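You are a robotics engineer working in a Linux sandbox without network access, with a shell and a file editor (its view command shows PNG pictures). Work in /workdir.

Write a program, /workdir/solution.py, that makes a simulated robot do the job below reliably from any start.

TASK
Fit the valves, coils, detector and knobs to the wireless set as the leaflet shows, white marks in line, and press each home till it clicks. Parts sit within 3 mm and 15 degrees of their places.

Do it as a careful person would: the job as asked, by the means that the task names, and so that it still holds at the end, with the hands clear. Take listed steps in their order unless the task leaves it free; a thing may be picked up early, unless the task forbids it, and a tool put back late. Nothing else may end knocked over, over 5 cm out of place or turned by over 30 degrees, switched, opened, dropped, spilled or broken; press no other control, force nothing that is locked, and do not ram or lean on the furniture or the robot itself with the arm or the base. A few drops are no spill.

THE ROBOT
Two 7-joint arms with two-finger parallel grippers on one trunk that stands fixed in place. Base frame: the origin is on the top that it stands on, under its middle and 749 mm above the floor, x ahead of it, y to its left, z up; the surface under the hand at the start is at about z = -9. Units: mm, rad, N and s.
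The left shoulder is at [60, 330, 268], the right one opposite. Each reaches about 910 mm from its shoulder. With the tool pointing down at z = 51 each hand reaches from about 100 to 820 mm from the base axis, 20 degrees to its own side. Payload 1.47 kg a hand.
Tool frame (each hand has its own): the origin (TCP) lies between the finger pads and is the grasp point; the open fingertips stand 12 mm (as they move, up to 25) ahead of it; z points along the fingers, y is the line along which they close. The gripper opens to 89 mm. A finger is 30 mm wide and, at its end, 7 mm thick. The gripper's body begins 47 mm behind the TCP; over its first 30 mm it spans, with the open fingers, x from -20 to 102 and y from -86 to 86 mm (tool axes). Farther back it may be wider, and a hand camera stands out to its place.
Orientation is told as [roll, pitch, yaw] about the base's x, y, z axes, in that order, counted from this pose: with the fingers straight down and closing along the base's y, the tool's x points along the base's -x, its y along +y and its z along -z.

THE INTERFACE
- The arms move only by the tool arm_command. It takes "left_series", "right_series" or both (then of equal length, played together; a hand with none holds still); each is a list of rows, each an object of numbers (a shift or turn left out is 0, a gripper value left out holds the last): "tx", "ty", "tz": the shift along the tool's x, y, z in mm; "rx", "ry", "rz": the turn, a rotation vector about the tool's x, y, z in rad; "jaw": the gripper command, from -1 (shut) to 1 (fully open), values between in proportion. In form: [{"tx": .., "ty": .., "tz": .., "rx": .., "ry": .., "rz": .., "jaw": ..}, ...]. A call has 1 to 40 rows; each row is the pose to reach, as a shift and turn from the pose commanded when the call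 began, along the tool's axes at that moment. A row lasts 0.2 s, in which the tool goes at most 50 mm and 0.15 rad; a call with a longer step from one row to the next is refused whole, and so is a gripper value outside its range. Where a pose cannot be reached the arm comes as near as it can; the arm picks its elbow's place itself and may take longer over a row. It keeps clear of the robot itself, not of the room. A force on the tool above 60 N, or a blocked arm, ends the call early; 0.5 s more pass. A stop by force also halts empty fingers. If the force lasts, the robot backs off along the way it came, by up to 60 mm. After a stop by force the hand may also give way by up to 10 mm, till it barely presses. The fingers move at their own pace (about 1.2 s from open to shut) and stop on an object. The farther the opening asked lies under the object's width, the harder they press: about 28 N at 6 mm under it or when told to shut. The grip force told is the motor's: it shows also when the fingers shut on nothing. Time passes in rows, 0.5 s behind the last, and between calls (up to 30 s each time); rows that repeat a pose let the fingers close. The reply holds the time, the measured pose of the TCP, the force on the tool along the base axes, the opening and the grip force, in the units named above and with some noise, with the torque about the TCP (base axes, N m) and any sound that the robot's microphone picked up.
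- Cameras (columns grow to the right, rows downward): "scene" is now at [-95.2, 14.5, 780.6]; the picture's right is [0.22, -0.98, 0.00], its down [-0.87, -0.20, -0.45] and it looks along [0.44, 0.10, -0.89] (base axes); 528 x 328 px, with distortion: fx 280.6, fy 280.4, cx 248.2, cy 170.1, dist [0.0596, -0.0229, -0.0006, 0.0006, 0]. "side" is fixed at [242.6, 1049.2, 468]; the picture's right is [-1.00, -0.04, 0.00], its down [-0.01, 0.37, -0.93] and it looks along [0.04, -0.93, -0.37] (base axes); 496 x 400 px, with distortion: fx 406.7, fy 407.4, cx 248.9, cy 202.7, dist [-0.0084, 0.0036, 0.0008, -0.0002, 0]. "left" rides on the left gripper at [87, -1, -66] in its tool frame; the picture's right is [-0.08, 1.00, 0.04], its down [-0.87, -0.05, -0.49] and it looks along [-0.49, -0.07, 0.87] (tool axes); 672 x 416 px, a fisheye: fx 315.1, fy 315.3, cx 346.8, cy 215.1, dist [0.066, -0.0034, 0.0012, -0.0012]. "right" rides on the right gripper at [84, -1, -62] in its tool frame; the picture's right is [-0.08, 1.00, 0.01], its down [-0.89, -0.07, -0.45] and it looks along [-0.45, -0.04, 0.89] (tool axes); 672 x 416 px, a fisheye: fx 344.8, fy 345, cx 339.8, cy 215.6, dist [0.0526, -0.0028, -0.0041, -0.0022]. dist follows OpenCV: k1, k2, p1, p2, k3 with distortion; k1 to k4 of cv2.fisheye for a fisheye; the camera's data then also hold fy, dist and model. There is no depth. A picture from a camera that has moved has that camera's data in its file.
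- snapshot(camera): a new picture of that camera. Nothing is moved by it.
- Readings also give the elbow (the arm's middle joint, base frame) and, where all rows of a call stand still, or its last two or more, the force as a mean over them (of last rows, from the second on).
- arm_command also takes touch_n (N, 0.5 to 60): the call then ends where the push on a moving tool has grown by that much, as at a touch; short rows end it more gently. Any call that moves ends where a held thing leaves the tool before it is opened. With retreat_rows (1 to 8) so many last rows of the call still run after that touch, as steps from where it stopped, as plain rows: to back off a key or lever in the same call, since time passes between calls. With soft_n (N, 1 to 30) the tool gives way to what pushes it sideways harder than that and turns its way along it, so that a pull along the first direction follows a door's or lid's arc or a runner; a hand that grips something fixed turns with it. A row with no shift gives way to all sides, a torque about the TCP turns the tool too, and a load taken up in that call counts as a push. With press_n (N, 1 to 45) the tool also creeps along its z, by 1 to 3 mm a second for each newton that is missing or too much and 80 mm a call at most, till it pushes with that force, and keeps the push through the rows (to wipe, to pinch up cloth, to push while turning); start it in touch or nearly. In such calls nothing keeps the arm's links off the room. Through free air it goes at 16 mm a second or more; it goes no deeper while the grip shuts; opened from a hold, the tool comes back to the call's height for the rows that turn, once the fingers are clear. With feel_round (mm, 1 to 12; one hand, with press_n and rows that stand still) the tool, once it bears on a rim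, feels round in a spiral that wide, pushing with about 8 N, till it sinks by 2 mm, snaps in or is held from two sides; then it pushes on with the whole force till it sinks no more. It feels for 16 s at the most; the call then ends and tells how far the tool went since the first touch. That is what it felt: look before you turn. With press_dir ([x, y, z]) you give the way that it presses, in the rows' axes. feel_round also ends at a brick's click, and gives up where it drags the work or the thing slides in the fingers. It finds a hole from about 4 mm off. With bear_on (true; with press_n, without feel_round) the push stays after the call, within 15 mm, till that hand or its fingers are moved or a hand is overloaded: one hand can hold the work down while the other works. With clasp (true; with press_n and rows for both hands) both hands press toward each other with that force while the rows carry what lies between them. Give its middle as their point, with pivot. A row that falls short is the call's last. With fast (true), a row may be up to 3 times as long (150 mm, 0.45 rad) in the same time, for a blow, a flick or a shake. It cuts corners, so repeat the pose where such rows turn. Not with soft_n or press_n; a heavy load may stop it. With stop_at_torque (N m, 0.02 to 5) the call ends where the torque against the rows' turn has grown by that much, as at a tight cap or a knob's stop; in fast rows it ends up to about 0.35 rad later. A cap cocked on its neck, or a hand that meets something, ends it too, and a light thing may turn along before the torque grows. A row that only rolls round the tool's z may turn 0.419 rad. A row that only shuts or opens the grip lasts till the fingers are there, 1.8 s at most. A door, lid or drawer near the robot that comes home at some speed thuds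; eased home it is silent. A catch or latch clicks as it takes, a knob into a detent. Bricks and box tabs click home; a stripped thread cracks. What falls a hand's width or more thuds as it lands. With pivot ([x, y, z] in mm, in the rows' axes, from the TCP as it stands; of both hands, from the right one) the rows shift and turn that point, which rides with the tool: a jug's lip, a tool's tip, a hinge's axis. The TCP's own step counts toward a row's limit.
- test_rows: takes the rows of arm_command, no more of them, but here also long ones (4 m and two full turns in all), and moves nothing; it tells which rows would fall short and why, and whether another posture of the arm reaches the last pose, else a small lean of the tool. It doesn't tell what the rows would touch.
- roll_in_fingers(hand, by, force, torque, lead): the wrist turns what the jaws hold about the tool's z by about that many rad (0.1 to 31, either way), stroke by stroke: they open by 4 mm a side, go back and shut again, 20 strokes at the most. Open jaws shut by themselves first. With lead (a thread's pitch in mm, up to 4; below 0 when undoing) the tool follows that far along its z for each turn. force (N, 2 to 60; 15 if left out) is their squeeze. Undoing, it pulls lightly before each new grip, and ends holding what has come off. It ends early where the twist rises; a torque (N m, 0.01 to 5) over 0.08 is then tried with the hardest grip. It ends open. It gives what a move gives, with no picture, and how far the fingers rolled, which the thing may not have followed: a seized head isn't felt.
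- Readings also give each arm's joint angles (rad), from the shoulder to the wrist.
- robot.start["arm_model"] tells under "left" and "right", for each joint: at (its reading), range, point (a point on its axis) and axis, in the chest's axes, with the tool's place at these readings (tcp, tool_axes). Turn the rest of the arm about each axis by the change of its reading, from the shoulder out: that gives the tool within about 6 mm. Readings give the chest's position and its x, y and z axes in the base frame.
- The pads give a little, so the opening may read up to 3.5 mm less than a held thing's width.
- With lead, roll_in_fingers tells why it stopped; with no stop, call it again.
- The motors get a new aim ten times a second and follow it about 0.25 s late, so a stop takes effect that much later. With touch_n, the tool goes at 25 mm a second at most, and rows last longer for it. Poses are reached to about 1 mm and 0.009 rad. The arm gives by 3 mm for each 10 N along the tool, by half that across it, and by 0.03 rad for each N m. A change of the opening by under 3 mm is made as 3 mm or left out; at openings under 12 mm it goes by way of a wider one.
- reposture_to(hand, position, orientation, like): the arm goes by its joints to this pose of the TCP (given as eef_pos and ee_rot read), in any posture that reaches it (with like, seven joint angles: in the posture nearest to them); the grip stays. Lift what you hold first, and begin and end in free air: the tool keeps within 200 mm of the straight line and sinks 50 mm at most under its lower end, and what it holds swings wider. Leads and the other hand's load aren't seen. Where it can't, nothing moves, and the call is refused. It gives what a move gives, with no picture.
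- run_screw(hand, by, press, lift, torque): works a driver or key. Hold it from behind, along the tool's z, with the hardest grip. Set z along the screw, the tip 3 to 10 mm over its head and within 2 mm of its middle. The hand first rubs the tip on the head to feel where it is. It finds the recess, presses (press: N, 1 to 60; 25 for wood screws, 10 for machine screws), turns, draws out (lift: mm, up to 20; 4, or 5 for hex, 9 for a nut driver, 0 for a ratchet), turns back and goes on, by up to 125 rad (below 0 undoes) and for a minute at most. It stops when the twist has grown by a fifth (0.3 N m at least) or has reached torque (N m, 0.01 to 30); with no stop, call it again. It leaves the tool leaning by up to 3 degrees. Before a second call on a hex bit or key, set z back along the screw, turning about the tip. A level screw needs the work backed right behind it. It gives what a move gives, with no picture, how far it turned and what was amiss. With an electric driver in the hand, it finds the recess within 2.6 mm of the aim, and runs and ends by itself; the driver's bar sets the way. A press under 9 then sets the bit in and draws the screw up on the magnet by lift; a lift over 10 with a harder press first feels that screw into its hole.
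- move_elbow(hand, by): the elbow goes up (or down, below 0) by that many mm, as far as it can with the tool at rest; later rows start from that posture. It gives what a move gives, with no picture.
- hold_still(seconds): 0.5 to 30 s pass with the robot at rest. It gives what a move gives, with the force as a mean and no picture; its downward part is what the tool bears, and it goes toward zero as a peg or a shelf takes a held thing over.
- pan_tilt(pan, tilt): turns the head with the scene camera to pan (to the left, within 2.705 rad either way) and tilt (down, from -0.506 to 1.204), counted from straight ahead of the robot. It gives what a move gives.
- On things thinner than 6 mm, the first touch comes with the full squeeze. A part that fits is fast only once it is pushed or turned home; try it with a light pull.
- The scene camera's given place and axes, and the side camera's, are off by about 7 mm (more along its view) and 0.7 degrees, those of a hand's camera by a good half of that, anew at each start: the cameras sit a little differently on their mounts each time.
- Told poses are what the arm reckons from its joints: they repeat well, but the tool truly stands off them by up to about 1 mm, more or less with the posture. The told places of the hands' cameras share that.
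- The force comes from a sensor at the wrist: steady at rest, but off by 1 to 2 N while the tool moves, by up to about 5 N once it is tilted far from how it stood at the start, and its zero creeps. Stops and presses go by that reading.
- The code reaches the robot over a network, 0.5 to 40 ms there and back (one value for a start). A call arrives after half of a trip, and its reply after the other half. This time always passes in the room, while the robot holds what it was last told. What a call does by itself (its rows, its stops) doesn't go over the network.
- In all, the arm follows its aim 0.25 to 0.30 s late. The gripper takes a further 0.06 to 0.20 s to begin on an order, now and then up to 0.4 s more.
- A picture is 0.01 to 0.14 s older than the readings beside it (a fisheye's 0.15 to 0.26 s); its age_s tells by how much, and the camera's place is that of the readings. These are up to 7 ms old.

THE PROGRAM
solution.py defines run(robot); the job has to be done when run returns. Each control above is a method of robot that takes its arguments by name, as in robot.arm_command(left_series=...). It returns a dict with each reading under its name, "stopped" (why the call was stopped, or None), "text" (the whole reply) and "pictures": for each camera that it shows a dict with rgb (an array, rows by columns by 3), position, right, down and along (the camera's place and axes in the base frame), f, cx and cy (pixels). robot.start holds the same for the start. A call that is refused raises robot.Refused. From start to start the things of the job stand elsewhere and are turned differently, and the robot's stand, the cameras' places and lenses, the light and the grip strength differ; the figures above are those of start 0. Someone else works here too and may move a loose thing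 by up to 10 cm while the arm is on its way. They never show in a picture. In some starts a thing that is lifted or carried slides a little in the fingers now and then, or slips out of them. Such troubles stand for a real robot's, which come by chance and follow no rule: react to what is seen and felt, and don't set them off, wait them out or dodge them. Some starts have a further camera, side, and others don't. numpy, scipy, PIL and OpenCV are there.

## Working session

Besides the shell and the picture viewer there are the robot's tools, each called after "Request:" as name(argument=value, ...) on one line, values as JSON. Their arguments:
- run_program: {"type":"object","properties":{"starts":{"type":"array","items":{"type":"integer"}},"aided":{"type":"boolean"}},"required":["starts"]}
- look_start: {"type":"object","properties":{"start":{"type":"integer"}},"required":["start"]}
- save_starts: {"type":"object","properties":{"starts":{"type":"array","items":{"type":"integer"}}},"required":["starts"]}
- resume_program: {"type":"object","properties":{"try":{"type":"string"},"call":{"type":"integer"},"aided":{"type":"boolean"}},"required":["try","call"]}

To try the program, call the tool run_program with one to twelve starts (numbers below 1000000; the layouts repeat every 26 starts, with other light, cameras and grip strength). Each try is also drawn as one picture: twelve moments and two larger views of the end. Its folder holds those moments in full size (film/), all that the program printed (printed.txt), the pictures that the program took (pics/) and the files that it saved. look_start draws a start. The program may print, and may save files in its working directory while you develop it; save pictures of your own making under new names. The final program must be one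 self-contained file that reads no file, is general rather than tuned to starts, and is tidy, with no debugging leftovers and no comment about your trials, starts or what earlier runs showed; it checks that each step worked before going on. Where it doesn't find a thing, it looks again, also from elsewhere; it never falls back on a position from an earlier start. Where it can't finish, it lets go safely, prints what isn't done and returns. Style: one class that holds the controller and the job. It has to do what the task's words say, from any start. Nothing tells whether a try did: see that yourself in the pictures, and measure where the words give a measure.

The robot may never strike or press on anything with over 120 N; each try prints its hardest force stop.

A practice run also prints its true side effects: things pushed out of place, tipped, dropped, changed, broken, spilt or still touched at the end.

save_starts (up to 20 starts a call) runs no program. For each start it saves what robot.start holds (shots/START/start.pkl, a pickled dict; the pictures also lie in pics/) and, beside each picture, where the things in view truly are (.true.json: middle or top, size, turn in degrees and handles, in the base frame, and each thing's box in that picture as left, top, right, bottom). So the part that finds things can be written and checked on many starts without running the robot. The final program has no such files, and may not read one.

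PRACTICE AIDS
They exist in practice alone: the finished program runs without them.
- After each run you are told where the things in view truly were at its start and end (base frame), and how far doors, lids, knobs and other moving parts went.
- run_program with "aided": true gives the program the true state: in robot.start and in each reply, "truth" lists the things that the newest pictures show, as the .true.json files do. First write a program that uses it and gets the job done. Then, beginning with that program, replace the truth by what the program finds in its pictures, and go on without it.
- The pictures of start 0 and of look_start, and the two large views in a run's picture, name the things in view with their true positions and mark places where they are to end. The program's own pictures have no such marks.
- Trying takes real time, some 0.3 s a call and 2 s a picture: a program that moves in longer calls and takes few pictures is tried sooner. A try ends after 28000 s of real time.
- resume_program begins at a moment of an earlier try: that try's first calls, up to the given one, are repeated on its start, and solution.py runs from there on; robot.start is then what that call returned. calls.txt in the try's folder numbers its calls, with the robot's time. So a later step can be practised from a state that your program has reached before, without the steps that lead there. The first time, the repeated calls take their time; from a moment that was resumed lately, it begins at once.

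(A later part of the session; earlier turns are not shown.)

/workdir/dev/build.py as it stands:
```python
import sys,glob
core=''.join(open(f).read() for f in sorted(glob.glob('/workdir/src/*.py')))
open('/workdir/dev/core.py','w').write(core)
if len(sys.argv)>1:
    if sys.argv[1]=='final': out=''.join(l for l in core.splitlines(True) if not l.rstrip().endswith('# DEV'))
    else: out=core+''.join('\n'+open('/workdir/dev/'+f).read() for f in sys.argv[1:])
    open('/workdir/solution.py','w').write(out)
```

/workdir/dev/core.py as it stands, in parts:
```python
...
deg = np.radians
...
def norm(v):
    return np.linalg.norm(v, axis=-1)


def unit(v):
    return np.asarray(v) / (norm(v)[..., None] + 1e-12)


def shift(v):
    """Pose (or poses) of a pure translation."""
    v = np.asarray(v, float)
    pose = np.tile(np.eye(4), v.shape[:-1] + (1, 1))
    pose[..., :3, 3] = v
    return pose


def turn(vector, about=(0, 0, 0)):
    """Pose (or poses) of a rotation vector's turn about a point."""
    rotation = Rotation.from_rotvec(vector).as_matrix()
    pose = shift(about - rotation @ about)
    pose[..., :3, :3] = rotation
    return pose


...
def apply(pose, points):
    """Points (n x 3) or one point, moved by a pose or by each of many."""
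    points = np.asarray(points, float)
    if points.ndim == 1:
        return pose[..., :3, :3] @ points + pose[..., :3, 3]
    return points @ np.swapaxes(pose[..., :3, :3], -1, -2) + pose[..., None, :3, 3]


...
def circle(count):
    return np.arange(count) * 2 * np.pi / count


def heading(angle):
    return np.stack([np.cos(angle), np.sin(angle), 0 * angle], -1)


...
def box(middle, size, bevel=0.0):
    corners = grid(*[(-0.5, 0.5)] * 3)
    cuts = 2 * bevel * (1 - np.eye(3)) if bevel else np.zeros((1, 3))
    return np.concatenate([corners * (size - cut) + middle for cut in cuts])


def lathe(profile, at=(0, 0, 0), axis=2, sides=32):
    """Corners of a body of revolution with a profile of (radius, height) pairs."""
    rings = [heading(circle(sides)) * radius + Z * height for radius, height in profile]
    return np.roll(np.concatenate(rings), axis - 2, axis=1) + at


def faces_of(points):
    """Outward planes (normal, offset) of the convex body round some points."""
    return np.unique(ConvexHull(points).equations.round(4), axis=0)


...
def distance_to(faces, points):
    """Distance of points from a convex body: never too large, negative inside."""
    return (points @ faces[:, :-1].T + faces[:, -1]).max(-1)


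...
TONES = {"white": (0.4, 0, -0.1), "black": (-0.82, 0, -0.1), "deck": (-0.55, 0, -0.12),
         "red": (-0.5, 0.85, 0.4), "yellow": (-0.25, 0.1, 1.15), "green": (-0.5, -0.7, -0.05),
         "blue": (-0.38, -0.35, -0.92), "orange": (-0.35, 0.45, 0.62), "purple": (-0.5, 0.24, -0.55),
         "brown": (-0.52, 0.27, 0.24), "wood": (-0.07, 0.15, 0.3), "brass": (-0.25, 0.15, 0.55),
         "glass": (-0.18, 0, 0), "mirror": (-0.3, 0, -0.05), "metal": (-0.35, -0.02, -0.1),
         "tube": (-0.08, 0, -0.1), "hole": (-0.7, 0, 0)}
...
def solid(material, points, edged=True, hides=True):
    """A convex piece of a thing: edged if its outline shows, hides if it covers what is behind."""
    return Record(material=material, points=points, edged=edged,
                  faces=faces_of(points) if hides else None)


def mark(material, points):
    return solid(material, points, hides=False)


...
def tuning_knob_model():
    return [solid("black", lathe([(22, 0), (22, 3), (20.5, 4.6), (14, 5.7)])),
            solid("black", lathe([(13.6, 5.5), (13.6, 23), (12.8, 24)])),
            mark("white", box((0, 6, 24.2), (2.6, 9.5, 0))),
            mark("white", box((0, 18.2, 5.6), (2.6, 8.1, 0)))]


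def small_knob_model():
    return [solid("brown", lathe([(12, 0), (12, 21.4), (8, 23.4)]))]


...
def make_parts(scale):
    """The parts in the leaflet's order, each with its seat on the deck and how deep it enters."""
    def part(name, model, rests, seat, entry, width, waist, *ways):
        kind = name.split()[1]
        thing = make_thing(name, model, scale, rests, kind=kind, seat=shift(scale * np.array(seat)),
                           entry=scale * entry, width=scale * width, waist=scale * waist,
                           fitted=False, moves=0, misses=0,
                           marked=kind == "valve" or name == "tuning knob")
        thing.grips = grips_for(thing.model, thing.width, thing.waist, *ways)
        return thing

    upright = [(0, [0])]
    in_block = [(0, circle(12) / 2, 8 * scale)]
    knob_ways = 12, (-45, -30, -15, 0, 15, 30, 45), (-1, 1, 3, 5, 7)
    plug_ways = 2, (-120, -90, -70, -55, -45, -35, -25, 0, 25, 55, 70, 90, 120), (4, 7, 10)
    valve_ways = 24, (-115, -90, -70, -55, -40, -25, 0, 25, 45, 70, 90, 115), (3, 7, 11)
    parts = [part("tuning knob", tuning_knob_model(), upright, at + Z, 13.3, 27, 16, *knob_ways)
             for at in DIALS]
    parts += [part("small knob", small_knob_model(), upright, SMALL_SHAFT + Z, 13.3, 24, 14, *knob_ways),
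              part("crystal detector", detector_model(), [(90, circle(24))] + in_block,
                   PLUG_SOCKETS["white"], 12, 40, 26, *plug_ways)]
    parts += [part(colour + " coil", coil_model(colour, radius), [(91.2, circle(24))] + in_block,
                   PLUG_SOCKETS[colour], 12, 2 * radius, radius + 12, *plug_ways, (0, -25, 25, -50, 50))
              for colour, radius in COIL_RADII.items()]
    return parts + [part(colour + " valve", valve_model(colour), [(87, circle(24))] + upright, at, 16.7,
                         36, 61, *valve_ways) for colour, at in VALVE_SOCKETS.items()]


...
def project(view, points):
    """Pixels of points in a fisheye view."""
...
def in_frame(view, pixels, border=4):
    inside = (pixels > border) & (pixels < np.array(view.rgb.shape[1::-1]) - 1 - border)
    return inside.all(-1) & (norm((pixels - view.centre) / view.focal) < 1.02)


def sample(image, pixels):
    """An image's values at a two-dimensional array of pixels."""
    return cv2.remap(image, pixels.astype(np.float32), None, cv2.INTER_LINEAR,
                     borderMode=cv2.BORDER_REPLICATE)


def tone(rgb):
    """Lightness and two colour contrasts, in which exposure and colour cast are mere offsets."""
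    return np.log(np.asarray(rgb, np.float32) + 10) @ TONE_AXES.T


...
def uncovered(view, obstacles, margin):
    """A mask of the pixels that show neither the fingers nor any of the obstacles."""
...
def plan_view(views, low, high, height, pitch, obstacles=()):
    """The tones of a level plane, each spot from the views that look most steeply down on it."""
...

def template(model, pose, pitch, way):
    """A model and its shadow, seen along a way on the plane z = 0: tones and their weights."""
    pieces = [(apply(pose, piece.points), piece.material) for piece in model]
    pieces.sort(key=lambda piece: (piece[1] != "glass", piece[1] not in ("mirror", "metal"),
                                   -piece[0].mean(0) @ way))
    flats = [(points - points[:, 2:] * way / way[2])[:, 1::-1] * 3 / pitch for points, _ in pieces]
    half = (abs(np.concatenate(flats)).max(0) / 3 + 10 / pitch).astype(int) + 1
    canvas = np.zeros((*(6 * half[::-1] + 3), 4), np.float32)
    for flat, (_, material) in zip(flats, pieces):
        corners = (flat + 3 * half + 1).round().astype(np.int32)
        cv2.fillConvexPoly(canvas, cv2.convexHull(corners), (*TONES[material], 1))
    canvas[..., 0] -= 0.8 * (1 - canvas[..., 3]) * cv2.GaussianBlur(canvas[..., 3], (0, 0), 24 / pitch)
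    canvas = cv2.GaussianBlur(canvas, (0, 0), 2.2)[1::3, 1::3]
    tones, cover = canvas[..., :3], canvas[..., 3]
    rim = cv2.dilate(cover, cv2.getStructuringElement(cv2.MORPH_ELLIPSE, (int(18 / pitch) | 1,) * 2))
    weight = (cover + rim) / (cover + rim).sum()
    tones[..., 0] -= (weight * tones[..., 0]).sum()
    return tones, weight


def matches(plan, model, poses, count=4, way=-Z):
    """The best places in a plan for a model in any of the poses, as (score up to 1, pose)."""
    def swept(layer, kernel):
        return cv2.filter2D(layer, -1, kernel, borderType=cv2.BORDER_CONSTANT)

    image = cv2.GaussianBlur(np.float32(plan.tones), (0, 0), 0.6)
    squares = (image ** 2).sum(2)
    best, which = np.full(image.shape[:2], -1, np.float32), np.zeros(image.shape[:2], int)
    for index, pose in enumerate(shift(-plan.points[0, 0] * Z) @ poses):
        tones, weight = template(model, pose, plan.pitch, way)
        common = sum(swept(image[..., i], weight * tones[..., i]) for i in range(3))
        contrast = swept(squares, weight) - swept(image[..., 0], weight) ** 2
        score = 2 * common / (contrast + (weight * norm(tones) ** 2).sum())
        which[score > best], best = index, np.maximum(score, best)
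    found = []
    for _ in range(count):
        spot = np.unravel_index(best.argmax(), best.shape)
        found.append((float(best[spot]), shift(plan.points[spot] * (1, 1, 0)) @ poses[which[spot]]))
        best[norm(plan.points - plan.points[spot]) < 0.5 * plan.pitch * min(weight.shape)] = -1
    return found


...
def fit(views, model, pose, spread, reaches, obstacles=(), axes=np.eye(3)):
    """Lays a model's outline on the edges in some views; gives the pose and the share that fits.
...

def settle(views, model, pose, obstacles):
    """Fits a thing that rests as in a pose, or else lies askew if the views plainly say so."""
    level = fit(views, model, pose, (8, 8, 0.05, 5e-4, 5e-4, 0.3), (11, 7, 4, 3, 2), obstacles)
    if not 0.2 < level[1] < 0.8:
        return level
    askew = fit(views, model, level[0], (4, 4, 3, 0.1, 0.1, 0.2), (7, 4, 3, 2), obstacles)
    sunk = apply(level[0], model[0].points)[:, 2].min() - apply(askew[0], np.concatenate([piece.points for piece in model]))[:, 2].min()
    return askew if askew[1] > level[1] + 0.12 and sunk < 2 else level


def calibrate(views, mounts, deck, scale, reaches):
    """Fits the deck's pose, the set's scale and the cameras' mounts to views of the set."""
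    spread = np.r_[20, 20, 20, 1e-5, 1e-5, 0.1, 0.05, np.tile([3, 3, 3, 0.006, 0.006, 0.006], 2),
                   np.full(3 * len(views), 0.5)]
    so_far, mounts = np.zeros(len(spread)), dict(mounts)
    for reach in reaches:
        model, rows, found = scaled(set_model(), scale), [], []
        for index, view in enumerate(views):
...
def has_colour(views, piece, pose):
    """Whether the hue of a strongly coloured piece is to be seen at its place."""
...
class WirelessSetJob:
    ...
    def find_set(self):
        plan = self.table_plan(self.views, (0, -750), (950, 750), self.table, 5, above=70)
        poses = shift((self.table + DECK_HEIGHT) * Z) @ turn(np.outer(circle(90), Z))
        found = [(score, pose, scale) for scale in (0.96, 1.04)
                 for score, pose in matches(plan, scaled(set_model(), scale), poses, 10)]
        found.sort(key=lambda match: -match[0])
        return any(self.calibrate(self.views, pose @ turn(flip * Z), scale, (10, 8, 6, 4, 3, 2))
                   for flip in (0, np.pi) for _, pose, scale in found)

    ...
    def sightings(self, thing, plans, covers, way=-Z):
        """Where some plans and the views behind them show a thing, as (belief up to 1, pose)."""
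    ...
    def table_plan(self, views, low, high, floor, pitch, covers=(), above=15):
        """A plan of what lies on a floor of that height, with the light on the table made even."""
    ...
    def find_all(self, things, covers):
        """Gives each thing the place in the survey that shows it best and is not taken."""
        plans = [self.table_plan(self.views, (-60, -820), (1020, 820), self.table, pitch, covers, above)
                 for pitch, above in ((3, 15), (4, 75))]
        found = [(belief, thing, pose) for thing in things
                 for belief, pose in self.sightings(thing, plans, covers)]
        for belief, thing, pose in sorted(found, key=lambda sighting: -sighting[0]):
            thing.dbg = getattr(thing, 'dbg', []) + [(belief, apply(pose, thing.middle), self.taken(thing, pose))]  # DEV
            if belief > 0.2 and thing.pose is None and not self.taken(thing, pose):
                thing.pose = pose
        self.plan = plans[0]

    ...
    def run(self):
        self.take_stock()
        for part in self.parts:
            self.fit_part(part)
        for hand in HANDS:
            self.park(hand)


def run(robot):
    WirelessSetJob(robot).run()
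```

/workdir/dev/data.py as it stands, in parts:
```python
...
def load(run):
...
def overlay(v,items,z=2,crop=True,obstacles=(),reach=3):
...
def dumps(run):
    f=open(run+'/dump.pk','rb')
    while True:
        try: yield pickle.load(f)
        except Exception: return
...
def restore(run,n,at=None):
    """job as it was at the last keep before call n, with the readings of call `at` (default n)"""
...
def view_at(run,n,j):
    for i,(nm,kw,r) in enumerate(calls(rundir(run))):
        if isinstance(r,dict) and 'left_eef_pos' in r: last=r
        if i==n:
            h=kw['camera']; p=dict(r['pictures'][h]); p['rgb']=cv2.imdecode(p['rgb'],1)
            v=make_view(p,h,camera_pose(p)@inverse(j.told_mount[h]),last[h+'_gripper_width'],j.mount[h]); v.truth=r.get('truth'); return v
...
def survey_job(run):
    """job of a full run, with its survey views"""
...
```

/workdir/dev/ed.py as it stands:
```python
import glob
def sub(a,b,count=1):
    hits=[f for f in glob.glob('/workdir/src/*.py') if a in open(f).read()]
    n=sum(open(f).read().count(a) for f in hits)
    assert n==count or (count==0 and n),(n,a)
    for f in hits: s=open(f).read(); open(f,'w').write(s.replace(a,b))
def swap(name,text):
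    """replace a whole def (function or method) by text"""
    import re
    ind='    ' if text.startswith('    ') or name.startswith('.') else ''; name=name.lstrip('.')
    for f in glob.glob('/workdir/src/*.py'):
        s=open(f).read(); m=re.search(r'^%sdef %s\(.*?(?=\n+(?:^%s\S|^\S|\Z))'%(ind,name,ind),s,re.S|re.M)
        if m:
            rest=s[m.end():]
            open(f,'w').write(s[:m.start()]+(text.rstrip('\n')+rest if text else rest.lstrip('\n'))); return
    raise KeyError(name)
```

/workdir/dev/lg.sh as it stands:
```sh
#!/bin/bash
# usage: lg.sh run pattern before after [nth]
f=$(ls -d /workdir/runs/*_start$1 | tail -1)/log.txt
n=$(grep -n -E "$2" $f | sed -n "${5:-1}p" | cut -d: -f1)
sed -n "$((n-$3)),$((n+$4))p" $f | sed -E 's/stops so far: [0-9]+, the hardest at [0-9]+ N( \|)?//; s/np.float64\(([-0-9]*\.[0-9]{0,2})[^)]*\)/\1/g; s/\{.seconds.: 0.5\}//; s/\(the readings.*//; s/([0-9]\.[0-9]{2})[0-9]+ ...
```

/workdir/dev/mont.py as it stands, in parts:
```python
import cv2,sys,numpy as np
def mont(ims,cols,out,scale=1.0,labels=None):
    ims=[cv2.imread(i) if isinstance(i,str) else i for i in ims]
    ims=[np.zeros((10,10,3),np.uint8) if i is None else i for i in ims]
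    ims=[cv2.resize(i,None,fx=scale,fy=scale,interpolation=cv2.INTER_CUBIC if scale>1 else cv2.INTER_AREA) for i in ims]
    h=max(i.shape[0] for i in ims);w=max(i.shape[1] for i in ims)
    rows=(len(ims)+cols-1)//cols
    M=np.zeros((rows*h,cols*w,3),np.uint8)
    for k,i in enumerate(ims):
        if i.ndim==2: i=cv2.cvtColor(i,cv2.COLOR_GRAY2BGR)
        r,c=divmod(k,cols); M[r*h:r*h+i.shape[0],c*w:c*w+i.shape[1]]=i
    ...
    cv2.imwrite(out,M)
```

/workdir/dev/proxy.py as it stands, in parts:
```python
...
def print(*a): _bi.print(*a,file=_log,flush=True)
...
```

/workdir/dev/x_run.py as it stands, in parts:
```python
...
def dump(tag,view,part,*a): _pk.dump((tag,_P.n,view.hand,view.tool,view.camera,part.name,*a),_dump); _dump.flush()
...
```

View /workdir/v/a.png

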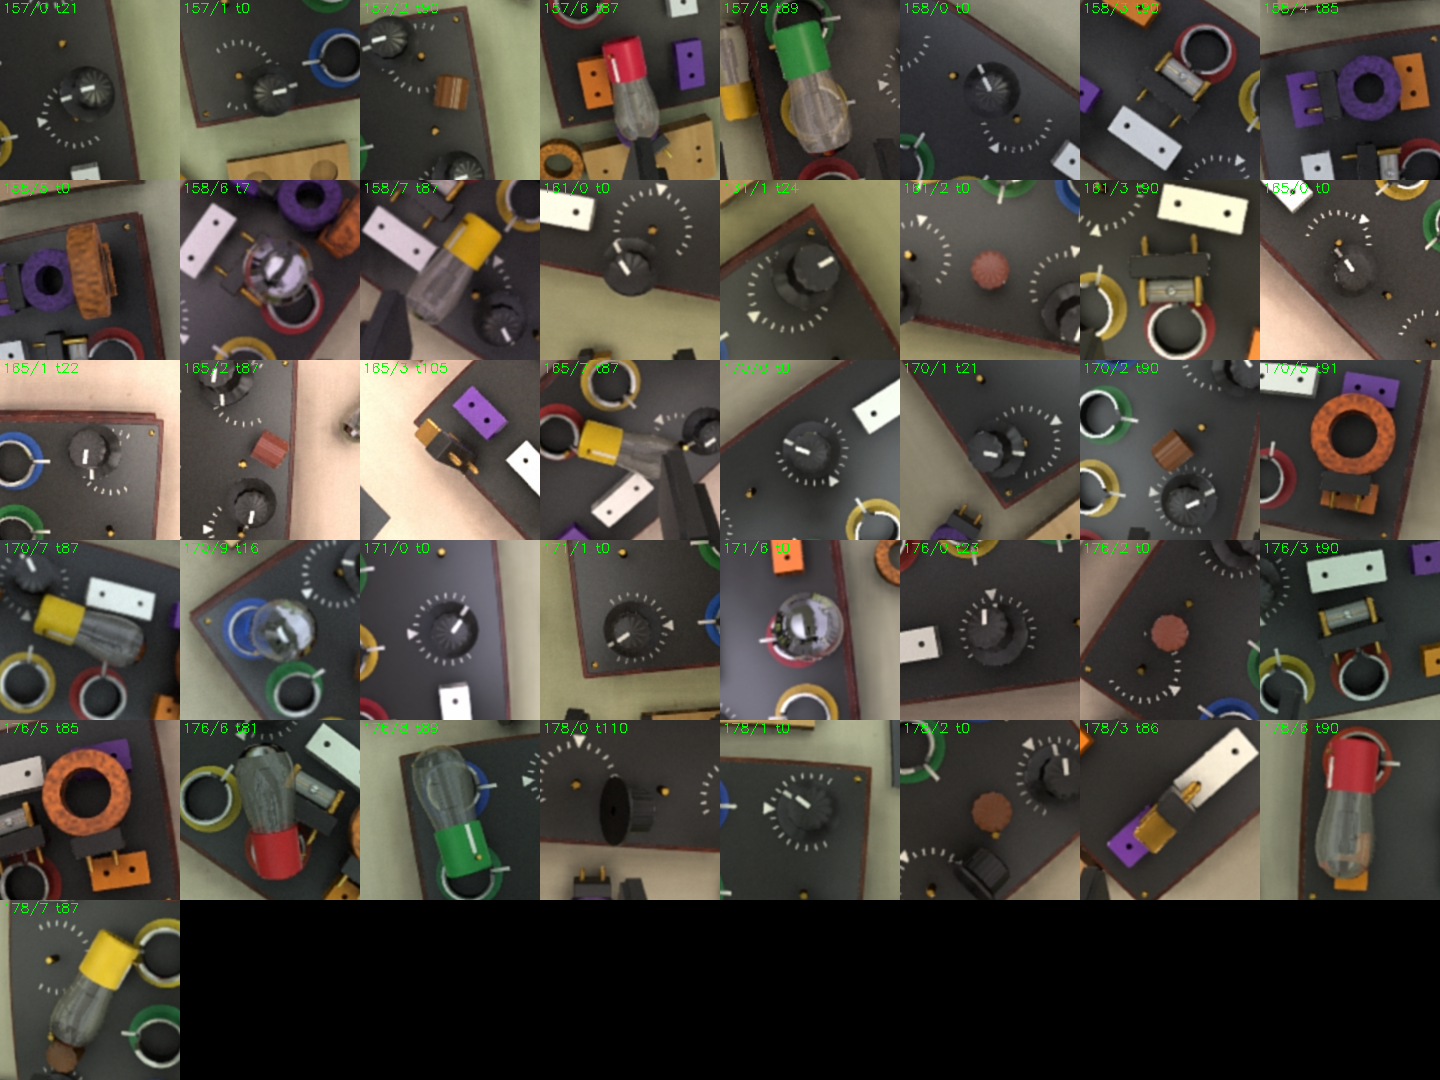

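```bash
cd /workdir/dev; W=210 ./lg.sh 158 "fingers missed" 12 0 1; echo; W=210 ./lg.sh 158 "no way" 8 1 1; echo;  W=210 ./lg.sh 161 "no way" 12 1 1; echo; W=210 ./lg.sh 165 "fingers missed" 12 0 1; echo; W=210 ./lg.sh 165 "no longer" 9 0 1; echo; W=210 ./lg.sh 157 "no longer" 9 0 1; W=210 ./lg.sh 157 "slid green" 12 2 1
```

```text
mark 50.0 0.80
PLAN tuning knob left True 0.2 (0, 0.0) [280.43 513.43  -1.68] [282.3   45.26  63.12]
  #117 take/set_jaw l t183.8 p[241.9, 560.8, 115.1] F[-0.1, 0.2, -0.1] w35.2 g0.0   cpu 1.4
  #118 travel/<genexpr>/swing l t187.3 p[280.7, 513.0, 86.2] F[-0.1, -0.1, -0.3] w35.2 g0.0  
  #119 take/look l t188.4 p[280.6, 513.3, 86.3] F[-0.1, -0.3, -0.4] w35.2 g0.2  
  #120 take/look snap left
confirm 0.86 (0.90, 0.01)
  both 0.72 (0.16, 0.00) low -0.00 [ 0. -0.  1.] OFF [ 0.21 -0.38  0.88] yaw 1.3 tilt 0
  #121 take/move/follow l t189.2 p[281.2, 512.7, 72.3] F[0.0, -0.1, -0.2] w35.2 g0.1  
  #122 take/move/follow l t191.3 p[280.9, 512.8, 31.7] F[0.1, 0.2, 0.0] w35.2 g0.1 {'touch_n': 7} 
  #123 take/set_jaw l t192.7 p[280.8, 512.9, 32.4] F[-0.1, 0.3, 0.1] w17.2 g0.0  
  #124 take/set_jaw l t194.0 p[280.8, 512.9, 32.4] F[0.0, 0.2, -0.3] w35.2 g0.0  
TROUBLE tuning knob the fingers missed it

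  #129 locate/look_at/look l t201.2 p[163.3, 159.4, 125.5] F[-0.1, 0.1, 0.1] w35.2 g0.0  
  #130 locate/look_at/look snap left
spot tuning knob [] None
spot small knob [0.78, 0.49, 0.01, -0.05] [ 0.04 -0.79  0.  ]
PLAN small knob right False 6.5 (15, 0.8) [150.89 193.41  -1.68] [468.   -52.    -1.68]
  #131 take/set_jaw r t205.2 p[107.4, -719.9, 401.9] F[0.0, 0.2, -0.2] w32.0 g0.1   cpu 1.4
  #132 <genexpr>/swing/swing l t208.0 p[373.2, 382.8, 262.9] F[-0.2, -0.1, 0.0] w35.2 g0.1  
  #133 travel/<genexpr>/swing l t210.7 p[108.1, 720.3, 402.0] F[-0.2, 0.3, -0.2] w35.2 g0.1  
TROUBLE small knob the right arm finds no way to its goal
  #134 travel/<genexpr>/swing l t214.9 p[233.7, 641.2, 118.0] F[0.0, -0.3, -0.2] w35.2 g0.0   cpu 3.0

  #214 take/look l t339.5 p[664.9, 411.1, 82.5] F[-0.2, -0.2, 0.3] w58.8 g0.1  
  #215 take/look snap left
confirm 0.85 (0.16, 0.00)
  both 0.84 (0.10, 0.00) low 0.00 [ 0.    1.   -0.02] OFF [ 0.1   0.62 -0.34] yaw 0.0 tilt 91
  #216 take/move/follow l t340.4 p[665.0, 410.3, 68.5] F[0.0, -0.3, 0.4] w58.8 g0.0  
  #217 take/move/follow l t342.6 p[664.7, 409.9, 27.1] F[-0.2, -0.1, 0.2] w58.8 g0.0 {'touch_n': 7} 
  #218 take/set_jaw l t344.0 p[664.7, 410.1, 27.2] F[-0.3, -0.2, 0.4] w49.6 g16.6  
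  #219 rise/move/follow l t345.6 p[665.3, 410.3, 83.2] F[-0.3, -0.2, -0.6] w49.6 g16.7  
  #220 take/look l t346.6 p[665.3, 410.2, 82.7] F[-0.1, -0.1, -0.4] w49.6 g16.0  
  #221 take/look snap left
grip 0.94 0.94 [ 0.02 -0.06  0.02] [ 0.02 -0.   -0.02] OFF [ 0.6  -0.21 -0.32] yaw 0.0 tilt 91
  #222 rise/move/follow l t348.4 p[664.0, 409.8, 242.1] F[0.0, -0.1, -0.9] w49.6 g16.1  
  #223 travel/<genexpr>/swing REFUSED it found no way there; nothing moved
  #225 swing/glide/follow l t356.7 p[626.1, 229.5, 272.0] F[0.0, 0.0, -0.4] w49.6 g15.8  

spot purple coil [0.65, 0.46, 0.08] [-0.56 -0.36  0.  ]
PLAN purple coil left True 5.3 (55, 1.5) [550.74 452.48   8.41] [280.69 247.96  74.3 ]
  #215 take/set_jaw l t314.9 p[556.7, 404.2, 125.2] F[0.0, 0.4, -0.3] w51.6 g0.0   cpu 1.0
  #216 travel/<genexpr>/swing l t318.7 p[587.1, 449.7, 84.5] F[0.2, 0.3, 1.0] w51.6 g0.0  
  #217 take/look l t319.7 p[586.8, 449.7, 84.6] F[0.0, 0.3, 1.1] w51.6 g0.1  
  #218 take/look snap left
confirm 0.83 (0.35, 0.00)
  both 0.86 (0.08, 0.00) low 0.01 [-0.    1.   -0.02] OFF [ 0.15  0.33 -0.03] yaw -0.1 tilt 91
  #219 take/move/follow l t320.8 p[587.2, 450.6, 69.5] F[0.2, 0.7, 0.9] w51.6 g0.1  
  #220 take/move/follow l t323.0 p[587.0, 450.3, 29.5] F[-0.1, 0.8, 1.8] w51.6 g0.3 {'touch_n': 7} 
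  #221 take/set_jaw l t324.4 p[586.9, 450.3, 29.5] F[-0.1, 0.7, 1.0] w34.4 g0.2  
  #222 take/set_jaw l t325.7 p[586.9, 450.2, 29.4] F[-0.1, 0.7, 1.1] w52.4 g0.0  
TROUBLE purple coil the fingers missed it

spot small knob [0.18, 0.1, 0.05, -0.0] [-77.99 -31.21  -4.96]
spot crystal detector [0.02, 0.01, -0.05, -0.05, -0.13, -0.14, -0.15] [-67.15  -8.28  12.61]
spot orange coil [0.26, 0.13, 0.07, 0.03, 0.02, 0.01, -0.01] [-48.52 -29.83  29.91]
spot red valve [0.54, 0.47, 0.41, 0.4, 0.24] [ -1.72 -25.45  22.9 ]
mark 0.0 0.0
  #255 travel/<genexpr>/swing l t372.7 p[370.2, -121.8, 110.6] F[0.5, 0.4, -0.9] w68.4 g0.0   cpu 1.5
  #256 read_mark/look_at/look l t373.7 p[370.1, -121.7, 110.7] F[0.3, 0.3, -1.1] w68.4 g0.0  
  #257 read_mark/look_at/look snap left
confirm 0.32 (1.31, 0.04)
TROUBLE red valve it is no longer where it was

PLAN blue valve right False 9.7 (70, 5.2) [ 305.4  -221.27   11.5 ] [ 492.   -148.     -3.65]
  #359 take/set_jaw r t533.6 p[261.1, -163.3, 113.8] F[0.3, -0.6, 0.0] w46.0 g0.0   cpu 4.4
  #360 rise/move/follow r t534.6 p[261.0, -164.2, 154.2] F[0.5, -0.7, -0.4] w46.0 g0.0  
  #361 <genexpr>/swing/swing r t537.2 p[480.6, -192.3, 178.5] F[0.0, -0.6, -0.2] w46.0 g0.1  
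  #362 travel/<genexpr>/swing r t539.8 p[258.5, -263.6, 127.0] F[0.2, -0.8, -0.4] w46.0 g0.0  
  #363 travel/move/follow r t540.8 p[258.6, -262.3, 86.6] F[-0.1, -0.7, -0.5] w46.0 g0.1  
  #364 take/look r t541.8 p[258.7, -262.4, 86.8] F[0.4, -0.6, -0.5] w46.0 g0.0  
  #365 take/look snap right
confirm 0.30 (5.31, 0.02)
TROUBLE blue valve it is no longer where it was
  #328 rise/move/follow r t490.9 p[578.1, -225.5, 379.9] F[0.5, -0.6, -1.0] w45.1 g0.1  
  #329 travel/<genexpr>/swing r t493.3 p[570.9, -204.6, 86.4] F[0.3, -0.5, -0.4] w45.1 g0.1  
  #330 take/look r t494.3 p[570.9, -204.6, 86.8] F[0.4, -0.5, -0.3] w45.1 g0.0  
  #331 take/look snap right
confirm 0.62 (2.83, 0.01)
  both 0.61 (0.74, 0.00) low 0.00 [0.   1.   0.05] OFF [-1.08 -0.52  0.73] yaw -9.9 tilt 87
  #332 take/move/follow r t495.5 p[568.8, -204.8, 71.2] F[0.3, -0.8, -0.5] w45.1 g0.1  
  #333 take/move/follow r t497.6 p[569.3, -205.0, 30.7] F[0.2, -0.5, -0.4] w45.1 g0.0 {'touch_n': 7} 
  #334 take/set_jaw r t499.7 p[569.1, -203.7, 31.0] F[0.3, -0.5, -0.2] w35.2 g27.0  
  #335 rise/move/follow r t501.2 p[568.9, -204.0, 86.0] F[-0.3, -0.8, -0.8] w35.2 g26.8  
  #336 take/look r t502.2 p[569.1, -204.0, 86.0] F[0.3, -0.7, -0.8] w35.2 g26.8  
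  #337 take/look snap right
slid green valve 0.0 0.54 [ -9.18  -0.02 -10.26]
grip 0.0 0.54 [ -9.18  -0.02 -10.26] [  0.  -12.2   0. ] OFF [-1.99 -1.23  5.5 ] yaw -9.9 tilt 87
  #338 travel/<genexpr>/swing r t504.7 p[459.8, -242.0, 388.8] F[0.6, -0.8, -0.5] w35.2 g27.3  
```

```bash
cd /workdir/dev; cp -r ../src /tmp/src_before_deck; cat > tmp.py <<'E'
from ed import *
sub('def template(model, pose, pitch, way):\n    """A model and its shadow, seen along a way on the plane z = 0: tones and their weights."""',
    'def template(model, pose, pitch, way, ground):\n    """A model and its shadow, seen along a way on the plane z = 0: tones against a ground, and weights."""')
sub('(*TONES[material], 1))','(*np.subtract(TONES[material], ground), 1))')
sub('template(model, pose, plan.pitch, way)','template(model, pose, plan.pitch, way, plan.floor.tone)')
swap('settle','''def settle(views, model, pose, obstacles):
    """Fits a thing that rests as in a pose, but may be shifted and turned."""
    return fit(views, model, pose, (8, 8, 0.05, 5e-4, 5e-4, 0.3), (11, 7, 4, 3, 2), obstacles)


def settle_askew(views, part, pose, floor, obstacles):
    """As settle, unless the views plainly show that the part leans or lies on something."""
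    best, middle = settle(views, part.model, pose, obstacles), apply(pose, part.middle)
    nearer = views[0].camera[:3, 3] - middle
    to_beat = best[1] + 0.1
    for lift, lean in itertools.product((2, 13), np.r_[[0 * Z], 0.3 * heading(circle(5))]):
        guess = shift(lift * nearer / nearer[2]) @ turn(lean, middle) @ pose
        found = fit(views, part.model, guess, (6, 6, 6, 0.15, 0.15, 0.2), (9, 6, 4, 3, 2), obstacles)
        if found[1] > to_beat and -2.5 < apply(found[0], part.hull)[:, 2].min() - floor.height < 30:
            best, to_beat = found, found[1]
    return best
''')
swap('.sightings','''    def sightings(self, thing, plans, close_views=()):
        """Where some plans show a thing, as (belief up to 1, pose), checked in the best views of each spot."""
        floor, covers = plans[0].floor, plans[0].covers
        way = unit(plans[0].points.mean((0, 1)) - close_views[0].camera[:3, 3]) if close_views else -Z
        guesses, found = [], []
        if thing.pose is not None and -5 < apply(thing.pose, thing.hull)[:, 2].min() - floor.height < 35:
            guesses.append((plans[0], 0.55, thing.pose))
        for poses in thing.rests:
            poses = shift(floor.height * Z) @ poses
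            height = apply(poses[0], thing.model[0].points)[:, 2].max()
            plan = min(plans, key=lambda plan: abs(plan.points[0, 0, 2] - height))
            guesses += [(plan, *match) for match in matches(plan, thing.model, poses, 4, way) if match[0] > 0.2]
        for plan, score, pose in guesses:
            spot = norm(plan.points - apply(pose, thing.middle)).argmin()
            best = np.argsort(-plan.worth.reshape(len(plan.views), -1)[:, spot])[:4]
            views = close_views or [plan.views[i] for i in best]
            if close_views:
                pose, share = settle_askew(views, thing, pose, floor, covers)
            else:
                pose, share = settle(views, thing.model, pose, covers)
            middle = apply(pose, thing.middle)
            if (all(distance_to(cover.faces, middle) > 0 for cover in covers)
                    and has_colour(views, thing.model[0], pose)):
                found.append((score * share, pose))
                thing.dbg2 = getattr(thing, 'dbg2', []) + [(score, share, pose)]  # DEV
        return found
''')
swap('.table_plan','''    def floors(self):
        """The table top and the deck: what a part may lie on."""
        yield Record(height=self.table, sides=self.top, tone=np.zeros(3))
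        sides = faces_of(apply(self.deck, self.scale * box(0, np.array([326, 156, 1])))[:, :2])
        yield Record(height=self.deck[2, 3], sides=sides, tone=np.array(TONES["deck"]))
''')
sub('''def template(model,''','''def floor_plan(views, low, high, floor, pitch, covers=(), above=15):
    """A plan of what lies on a floor, with the light on that floor made even."""
    covers = [cover for cover in covers if not 0 < cover.high[2] + 2 - floor.height < 22 or floor.height < 30]
    plan = plan_view(views, low, high, floor.height + above, pitch, covers)
    plan.floor, plan.covers, plan.layers = floor, covers, None
    plan.seen = (plan.worth.max(0) > 0.1) & (distance_to(floor.sides, plan.points[..., :2]) < 5)
    tones = raw = plan.tones - np.float32(floor.tone)
    for slack in (0.4, 0.25, 0.15, 0.12):
        bare = np.float32(plan.seen * np.exp(-norm(tones / (slack, 0.1, 0.1)) ** 2))[..., None]
        sums = np.dstack([bare * raw, bare])
        for _ in range(3):
            sums = cv2.blur(sums, (int(80 / pitch) | 1,) * 2)
        tones = raw - sums[..., :3] / (sums[..., 3:] + 1e-4)
    plan.tones = tones * plan.seen[..., None]
    return plan


def template(model,''')
sub('self.table_plan(self.views, (0, -750), (950, 750), self.table, 5, above=70)','floor_plan(self.views, (0, -750), (950, 750), next(self.floors()), 5, above=70)')
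sub('self.table_plan(self.views, (-60, -820), (1020, 820), self.table, pitch, covers, above)','floor_plan(self.views, (-60, -820), (1020, 820), next(self.floors()), pitch, covers, above)')
sub('self.sightings(thing, plans, covers)]','self.sightings(thing, plans)]')
sub('''    return [solid("brown", lathe([(12, 0), (12, 21.4), (8, 23.4)]))]''','''    return [solid("brown", lathe([(12, 0), (12, 21.4), (8, 23.4)])), mark("black", lathe([(3.2, -0.1)]))]''')
sub('knob_ways = 12, (-45, -30, -15, 0, 15, 30, 45),','knob_ways = 12, (-55, -45, -30, -15, 0, 15, 30, 45, 55),')
sub('part("tuning knob", tuning_knob_model(), upright, at + Z, 13.3, 27, 16, *knob_ways)','part("tuning knob", tuning_knob_model(), [(0, circle(18)), (110, circle(18))], at + Z, 13.3, 27, 16, *knob_ways)')
sub('part("small knob", small_knob_model(), upright, ','part("small knob", small_knob_model(), upright + [(90, circle(12))], ')
E
python3 tmp.py; python3 build.py; cat > tdrop.py <<'E'
from data import *
def cases(run):
    r=run.split('/')[-1]; f=f'/tmp/drop_{r}.pk'
    if not os.path.exists(f):
        J=survey_job(r); J.find_all([],J.covers()); out=[]
        for d in dumps(run):
            if d[0]=='drop' and d[5] and len(d[4])>1:
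                _,n,k,was,ns,t=d; V=[view_at(r,m,J) for m in ns]
                for v in V:
                    px=project(v,J.plan.points[::3,::3]); bare=(J.plan.seen&(norm(J.plan.tones)<0.1))[::3,::3]&in_frame(v,px)&(sample(uncovered(v,J.furniture,3),px)>0.9)
                    if bare.any(): v.cast=np.median(tone(sample(v.rgb,px))[bare],0)
                out.append((r,n,k,was,V,t))
        pickle.dump(out,open(f,'wb'))
    return pickle.load(open(f,'rb'))
def one(run):
    o=[]
    for r,n,k,was,V,t in cases(run):
        if len(sys.argv)>1 and str(k) not in sys.argv[1]: continue
        j,p=restore(r,n); j.furniture=[f for f in j.furniture if f.name!='fallen']; near=np.r_[was[:2,3],j.deck[2,3]]
        if norm(near[:2]-t['centre'][:2])>140: continue
        t0=time.process_time()
        for floor in j.floors(): j.sightings(p,[floor_plan(V[:1],near-170,near+170,floor,2.5,j.covers())],V)
        R=sorted(getattr(p,'dbg2',[]),key=lambda x:-x[0]*x[1]); dist=lambda P:norm(apply(P,p.middle)-t['centre']); tilt=lambda P:np.degrees(np.arccos(P[2,2].clip(-1,1)))
        g=[x for x in R if dist(x[2])<8][:2]; b=[x for x in R if dist(x[2])>=8][:2]
        f=lambda L:' '.join(f'[{s:.2f}*{h:.2f} d{dist(P):.0f} t{tilt(P):.0f}]' for s,h,P in L)
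        o.append((k,f"{r[-3:]}/{k} t{t['tilt']} {'D' if t['centre'][2]>55 else 'T'} G {f(g)} B {f(b)} {time.process_time()-t0:.0f}s"))
    return o
if __name__=='__main__':
    for k,l in sorted(sum(Pool(2).map(one,sorted(glob.glob('/workdir/runs/016_*'))),[])): print(l)
E
OMP_NUM_THREADS=1 timeout 570 python3 tdrop.py
```

```text
157/0 t21 D G  B [0.50*0.16 d46 t0] [0.65*0.12 d139 t0] 4s
158/0 t0 D G [0.45*0.56 d1 t0] B [0.27*0.45 d163 t114] [0.22*0.55 d166 t0] 6s
161/0 t0 D G  B [0.50*0.87 d201 t0] [0.57*0.32 d153 t110] 7s
165/0 t0 D G [0.55*0.46 d1 t0] B [0.56*0.38 d137 t110] [0.48*0.41 d216 t118] 7s
170/0 t0 D G  B [0.49*0.43 d183 t128] [0.40*0.46 d187 t17] 5s
171/0 t0 D G  B [0.58*0.46 d132 t86] [0.63*0.41 d171 t102] 6s
176/0 t23 D G  B [0.51*0.25 d10 t0] [0.49*0.18 d188 t0] 4s
178/0 t110 D G  B [0.43*0.37 d144 t128] [0.52*0.29 d109 t110] 5s
157/1 t0 D G  B [0.40*0.29 d15 t97] [0.52*0.19 d140 t110] 5s
161/1 t24 D G  B [0.46*0.29 d199 t0] [0.33*0.32 d204 t110] 7s
165/1 t22 D G [0.34*0.25 d4 t110] B [0.53*0.45 d175 t110] [0.51*0.39 d165 t17] 6s
170/1 t21 D G  B [0.54*0.34 d121 t0] [0.37*0.41 d102 t118] 7s
171/1 t0 D G [0.45*0.48 d2 t0] [0.39*0.36 d7 t123] B [0.63*0.36 d164 t110] [0.61*0.35 d140 t110] 6s
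176/1 t110 T G [0.63*0.31 d3 t110] [0.60*0.25 d5 t0] B [0.48*0.28 d102 t110] [0.39*0.23 d94 t18] 7s
178/1 t0 D G [0.56*0.38 d2 t0] [0.43*0.20 d6 t110] B [0.42*0.30 d176 t110] [0.49*0.23 d151 t110] 6s
157/2 t90 D G [0.87*0.77 d1 t90] [0.83*0.67 d3 t16] B [0.70*0.46 d182 t90] [0.50*0.48 d126 t0] 5s
161/2 t0 D G [0.90*0.83 d1 t1] [0.88*0.49 d3 t90] B [0.54*0.55 d217 t90] [0.54*0.55 d208 t24] 4s
165/2 t87 D G [0.86*0.71 d7 t86] [0.85*0.61 d2 t0] B [0.53*0.49 d109 t0] [0.52*0.35 d107 t90] 4s
170/2 t90 D G [0.85*0.67 d2 t90] [0.83*0.47 d1 t0] B [0.59*0.42 d66 t0] [0.60*0.30 d62 t90] 4s
176/2 t0 D G [0.86*0.87 d2 t1] [0.85*0.49 d2 t90] B [0.54*0.35 d103 t17] [0.54*0.25 d101 t90] 5s
178/2 t0 D G [0.91*0.85 d0 t0] [0.91*0.51 d1 t90] B [0.66*0.51 d172 t29] [0.65*0.45 d182 t89] 5s
158/3 t90 D G [0.74*0.50 d3 t90] B [0.75*0.31 d24 t0] [0.53*0.30 d153 t90] 8s
161/3 t90 D G [0.82*0.55 d2 t90] B [0.74*0.31 d26 t0] [0.59*0.31 d130 t4] 5s
165/3 t105 D G  B [0.62*0.30 d248 t24] [0.61*0.30 d72 t21] 7s
171/3 t90 T G [0.78*0.79 d1 t90] B [0.73*0.25 d218 t90] [0.48*0.29 d26 t0] 8s
176/3 t90 D G [0.77*0.59 d0 t90] B [0.83*0.34 d27 t22] [0.67*0.21 d184 t0] 6s
178/3 t86 D G  B [0.57*0.23 d70 t16] [0.53*0.24 d46 t15] 8s
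157/4 t124 T G [0.63*0.83 d1 t123] B [0.71*0.37 d16 t15] [0.72*0.19 d129 t0] 8s
158/4 t85 D G  B [0.84*0.38 d46 t17] [0.64*0.49 d12 t84] 5s
176/4 t89 T G [0.54*0.72 d6 t91] B [0.76*0.20 d129 t0] [0.69*0.18 d35 t0] 7s
157/5 t91 T G [0.91*0.84 d1 t91] B [0.67*0.25 d66 t91] [0.78*0.16 d52 t0] 5s
158/5 t0 D G [0.86*0.67 d5 t21] B [0.76*0.38 d24 t17] [0.59*0.18 d138 t0] 10s
170/5 t91 D G  B [0.88*0.52 d18 t91] [0.77*0.14 d31 t0] 10s
171/5 t91 T G [0.89*0.97 d1 t91] B [0.79*0.29 d162 t24] [0.76*0.17 d52 t0] 10s
176/5 t85 D G  B [0.81*0.47 d12 t88] [0.76*0.24 d53 t0] 10s
178/5 t91 T G [0.88*0.94 d1 t91] B [0.76*0.18 d45 t0] [0.71*0.15 d174 t0] 10s
157/6 t87 D G [0.80*0.64 d1 t87] B [0.73*0.47 d53 t87] [0.77*0.42 d38 t16] 8s
158/6 t7 D G  B [0.59*0.48 d173 t13] [0.67*0.35 d63 t0] 5s
171/6 t0 D G  B [0.74*0.21 d75 t0] [0.56*0.28 d133 t0] 8s
176/6 t81 D G [0.88*0.65 d1 t81] B [0.82*0.53 d52 t99] [0.86*0.41 d31 t14] 6s
178/6 t90 D G [0.88*0.62 d2 t91] B [0.82*0.37 d38 t16] [0.61*0.46 d197 t0] 8s
157/7 t87 T G [0.83*0.82 d1 t87] B [0.79*0.55 d55 t87] [0.87*0.32 d38 t6] 7s
158/7 t87 D G [0.89*0.83 d1 t87] B [0.87*0.62 d42 t10] [0.64*0.69 d126 t8] 3s
165/7 t87 D G [0.90*0.74 d1 t87] B [0.91*0.51 d33 t13] [0.87*0.43 d36 t67] 6s
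170/7 t87 D G [0.90*0.72 d0 t87] B [0.92*0.38 d37 t0] [0.83*0.40 d39 t83] 4s
178/7 t87 D G [0.95*0.69 d1 t87] B [0.83*0.52 d55 t87] [0.86*0.37 d40 t79] 6s
157/8 t89 D G [0.84*0.75 d1 t91] B [0.76*0.40 d37 t8] [0.44*0.62 d54 t84] 4s
158/8 t87 T G [0.49*0.39 d6 t87] B [0.83*0.65 d37 t20] [0.76*0.66 d50 t87] 6s
165/8 t87 T G [0.90*0.79 d1 t87] B [0.81*0.54 d36 t58] [0.82*0.48 d50 t87] 5s
176/8 t89 D G [0.84*0.69 d1 t89] B [0.76*0.36 d37 t0] [0.63*0.23 d44 t87] 3s
178/8 t87 T G [0.94*0.76 d0 t87] B [0.92*0.56 d45 t17] [0.88*0.58 d56 t87] 6s
165/9 t87 T G [0.87*0.76 d1 t87] B [0.81*0.64 d49 t87] [0.76*0.64 d38 t91] 6s
170/9 t16 D G  B [0.73*0.29 d24 t0] [0.61*0.28 d51 t87] 3s
171/9 t87 T G [0.92*0.85 d1 t87] B [0.92*0.51 d52 t87] [0.94*0.46 d41 t23] 7s
178/9 t87 T G [0.92*0.53 d5 t87] B [0.92*0.44 d57 t87] [0.91*0.37 d42 t96] 7s
```

```bash
cd /workdir/dev; cat > tmp.py <<'E'
from tdrop import *
ims=[]
for run in sorted(glob.glob('/workdir/runs/016_*')):
    for r,n,k,was,V,t in cases(run):
        if k>1 or t['tilt']>30: continue
        j,p=restore(r,n); fl=list(j.floors())[1]
        P=shift(t['centre'])@turn(deg(t['yaw'])*Z)@shift(-p.middle)
        if t['tilt']>5: P=was.copy(); P[2,3]=j.deck[2,3]
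        Q,s=settle_askew(V,p,P,fl,[]); print(r[-3:],k,t['tilt'],round(s,2),apply(Q,p.middle)-t['centre'],np.degrees(np.arccos(Q[2,2])).round())
        for v in V[:2]:
            v2=Record(**v.__dict__); im=overlay(v2,[(p.model,Q)],z=3); ims.append(cv2.resize(np.clip(im*1.8,0,255).astype(np.uint8),(230,230)))
while len(ims)%6: ims.append(0*ims[0])
cv2.imwrite('../v/a.png',np.vstack([np.hstack(ims[i:i+6]) for i in range(0,len(ims),6)]))
E
OMP_NUM_THREADS=1 python3 tmp.py
```

```text
157 0 21 0.26 [ 0.72  1.09 -7.07] 0.0
157 1 0 0.47 [-0.54 -0.27 -0.  ] 0.0
158 0 0 0.58 [-0.18 -0.15 -0.  ] 0.0
161 0 0 0.51 [-0.51 -0.06 -0.  ] 0.0
161 1 24 0.5 [-0.65 -0.19  0.35] 27.0
165 0 0 0.5 [ 0.25 -0.65 -0.  ] 0.0
165 1 22 0.49 [ 0.62 -0.41 -0.07] 22.0
170 0 0 0.4 [-0.75  0.08 -0.  ] 0.0
170 1 21 0.25 [-2.59  3.01 -6.87] 0.0
171 0 0 0.48 [0.18 0.2  0.  ] 0.0
171 1 0 0.53 [0.06 0.37 0.  ] 0.0
176 0 23 0.33 [ 0.55  1.85 -9.88] 0.0
178 1 0 0.35 [ 0.91 -0.18 -0.  ] 0.0
```

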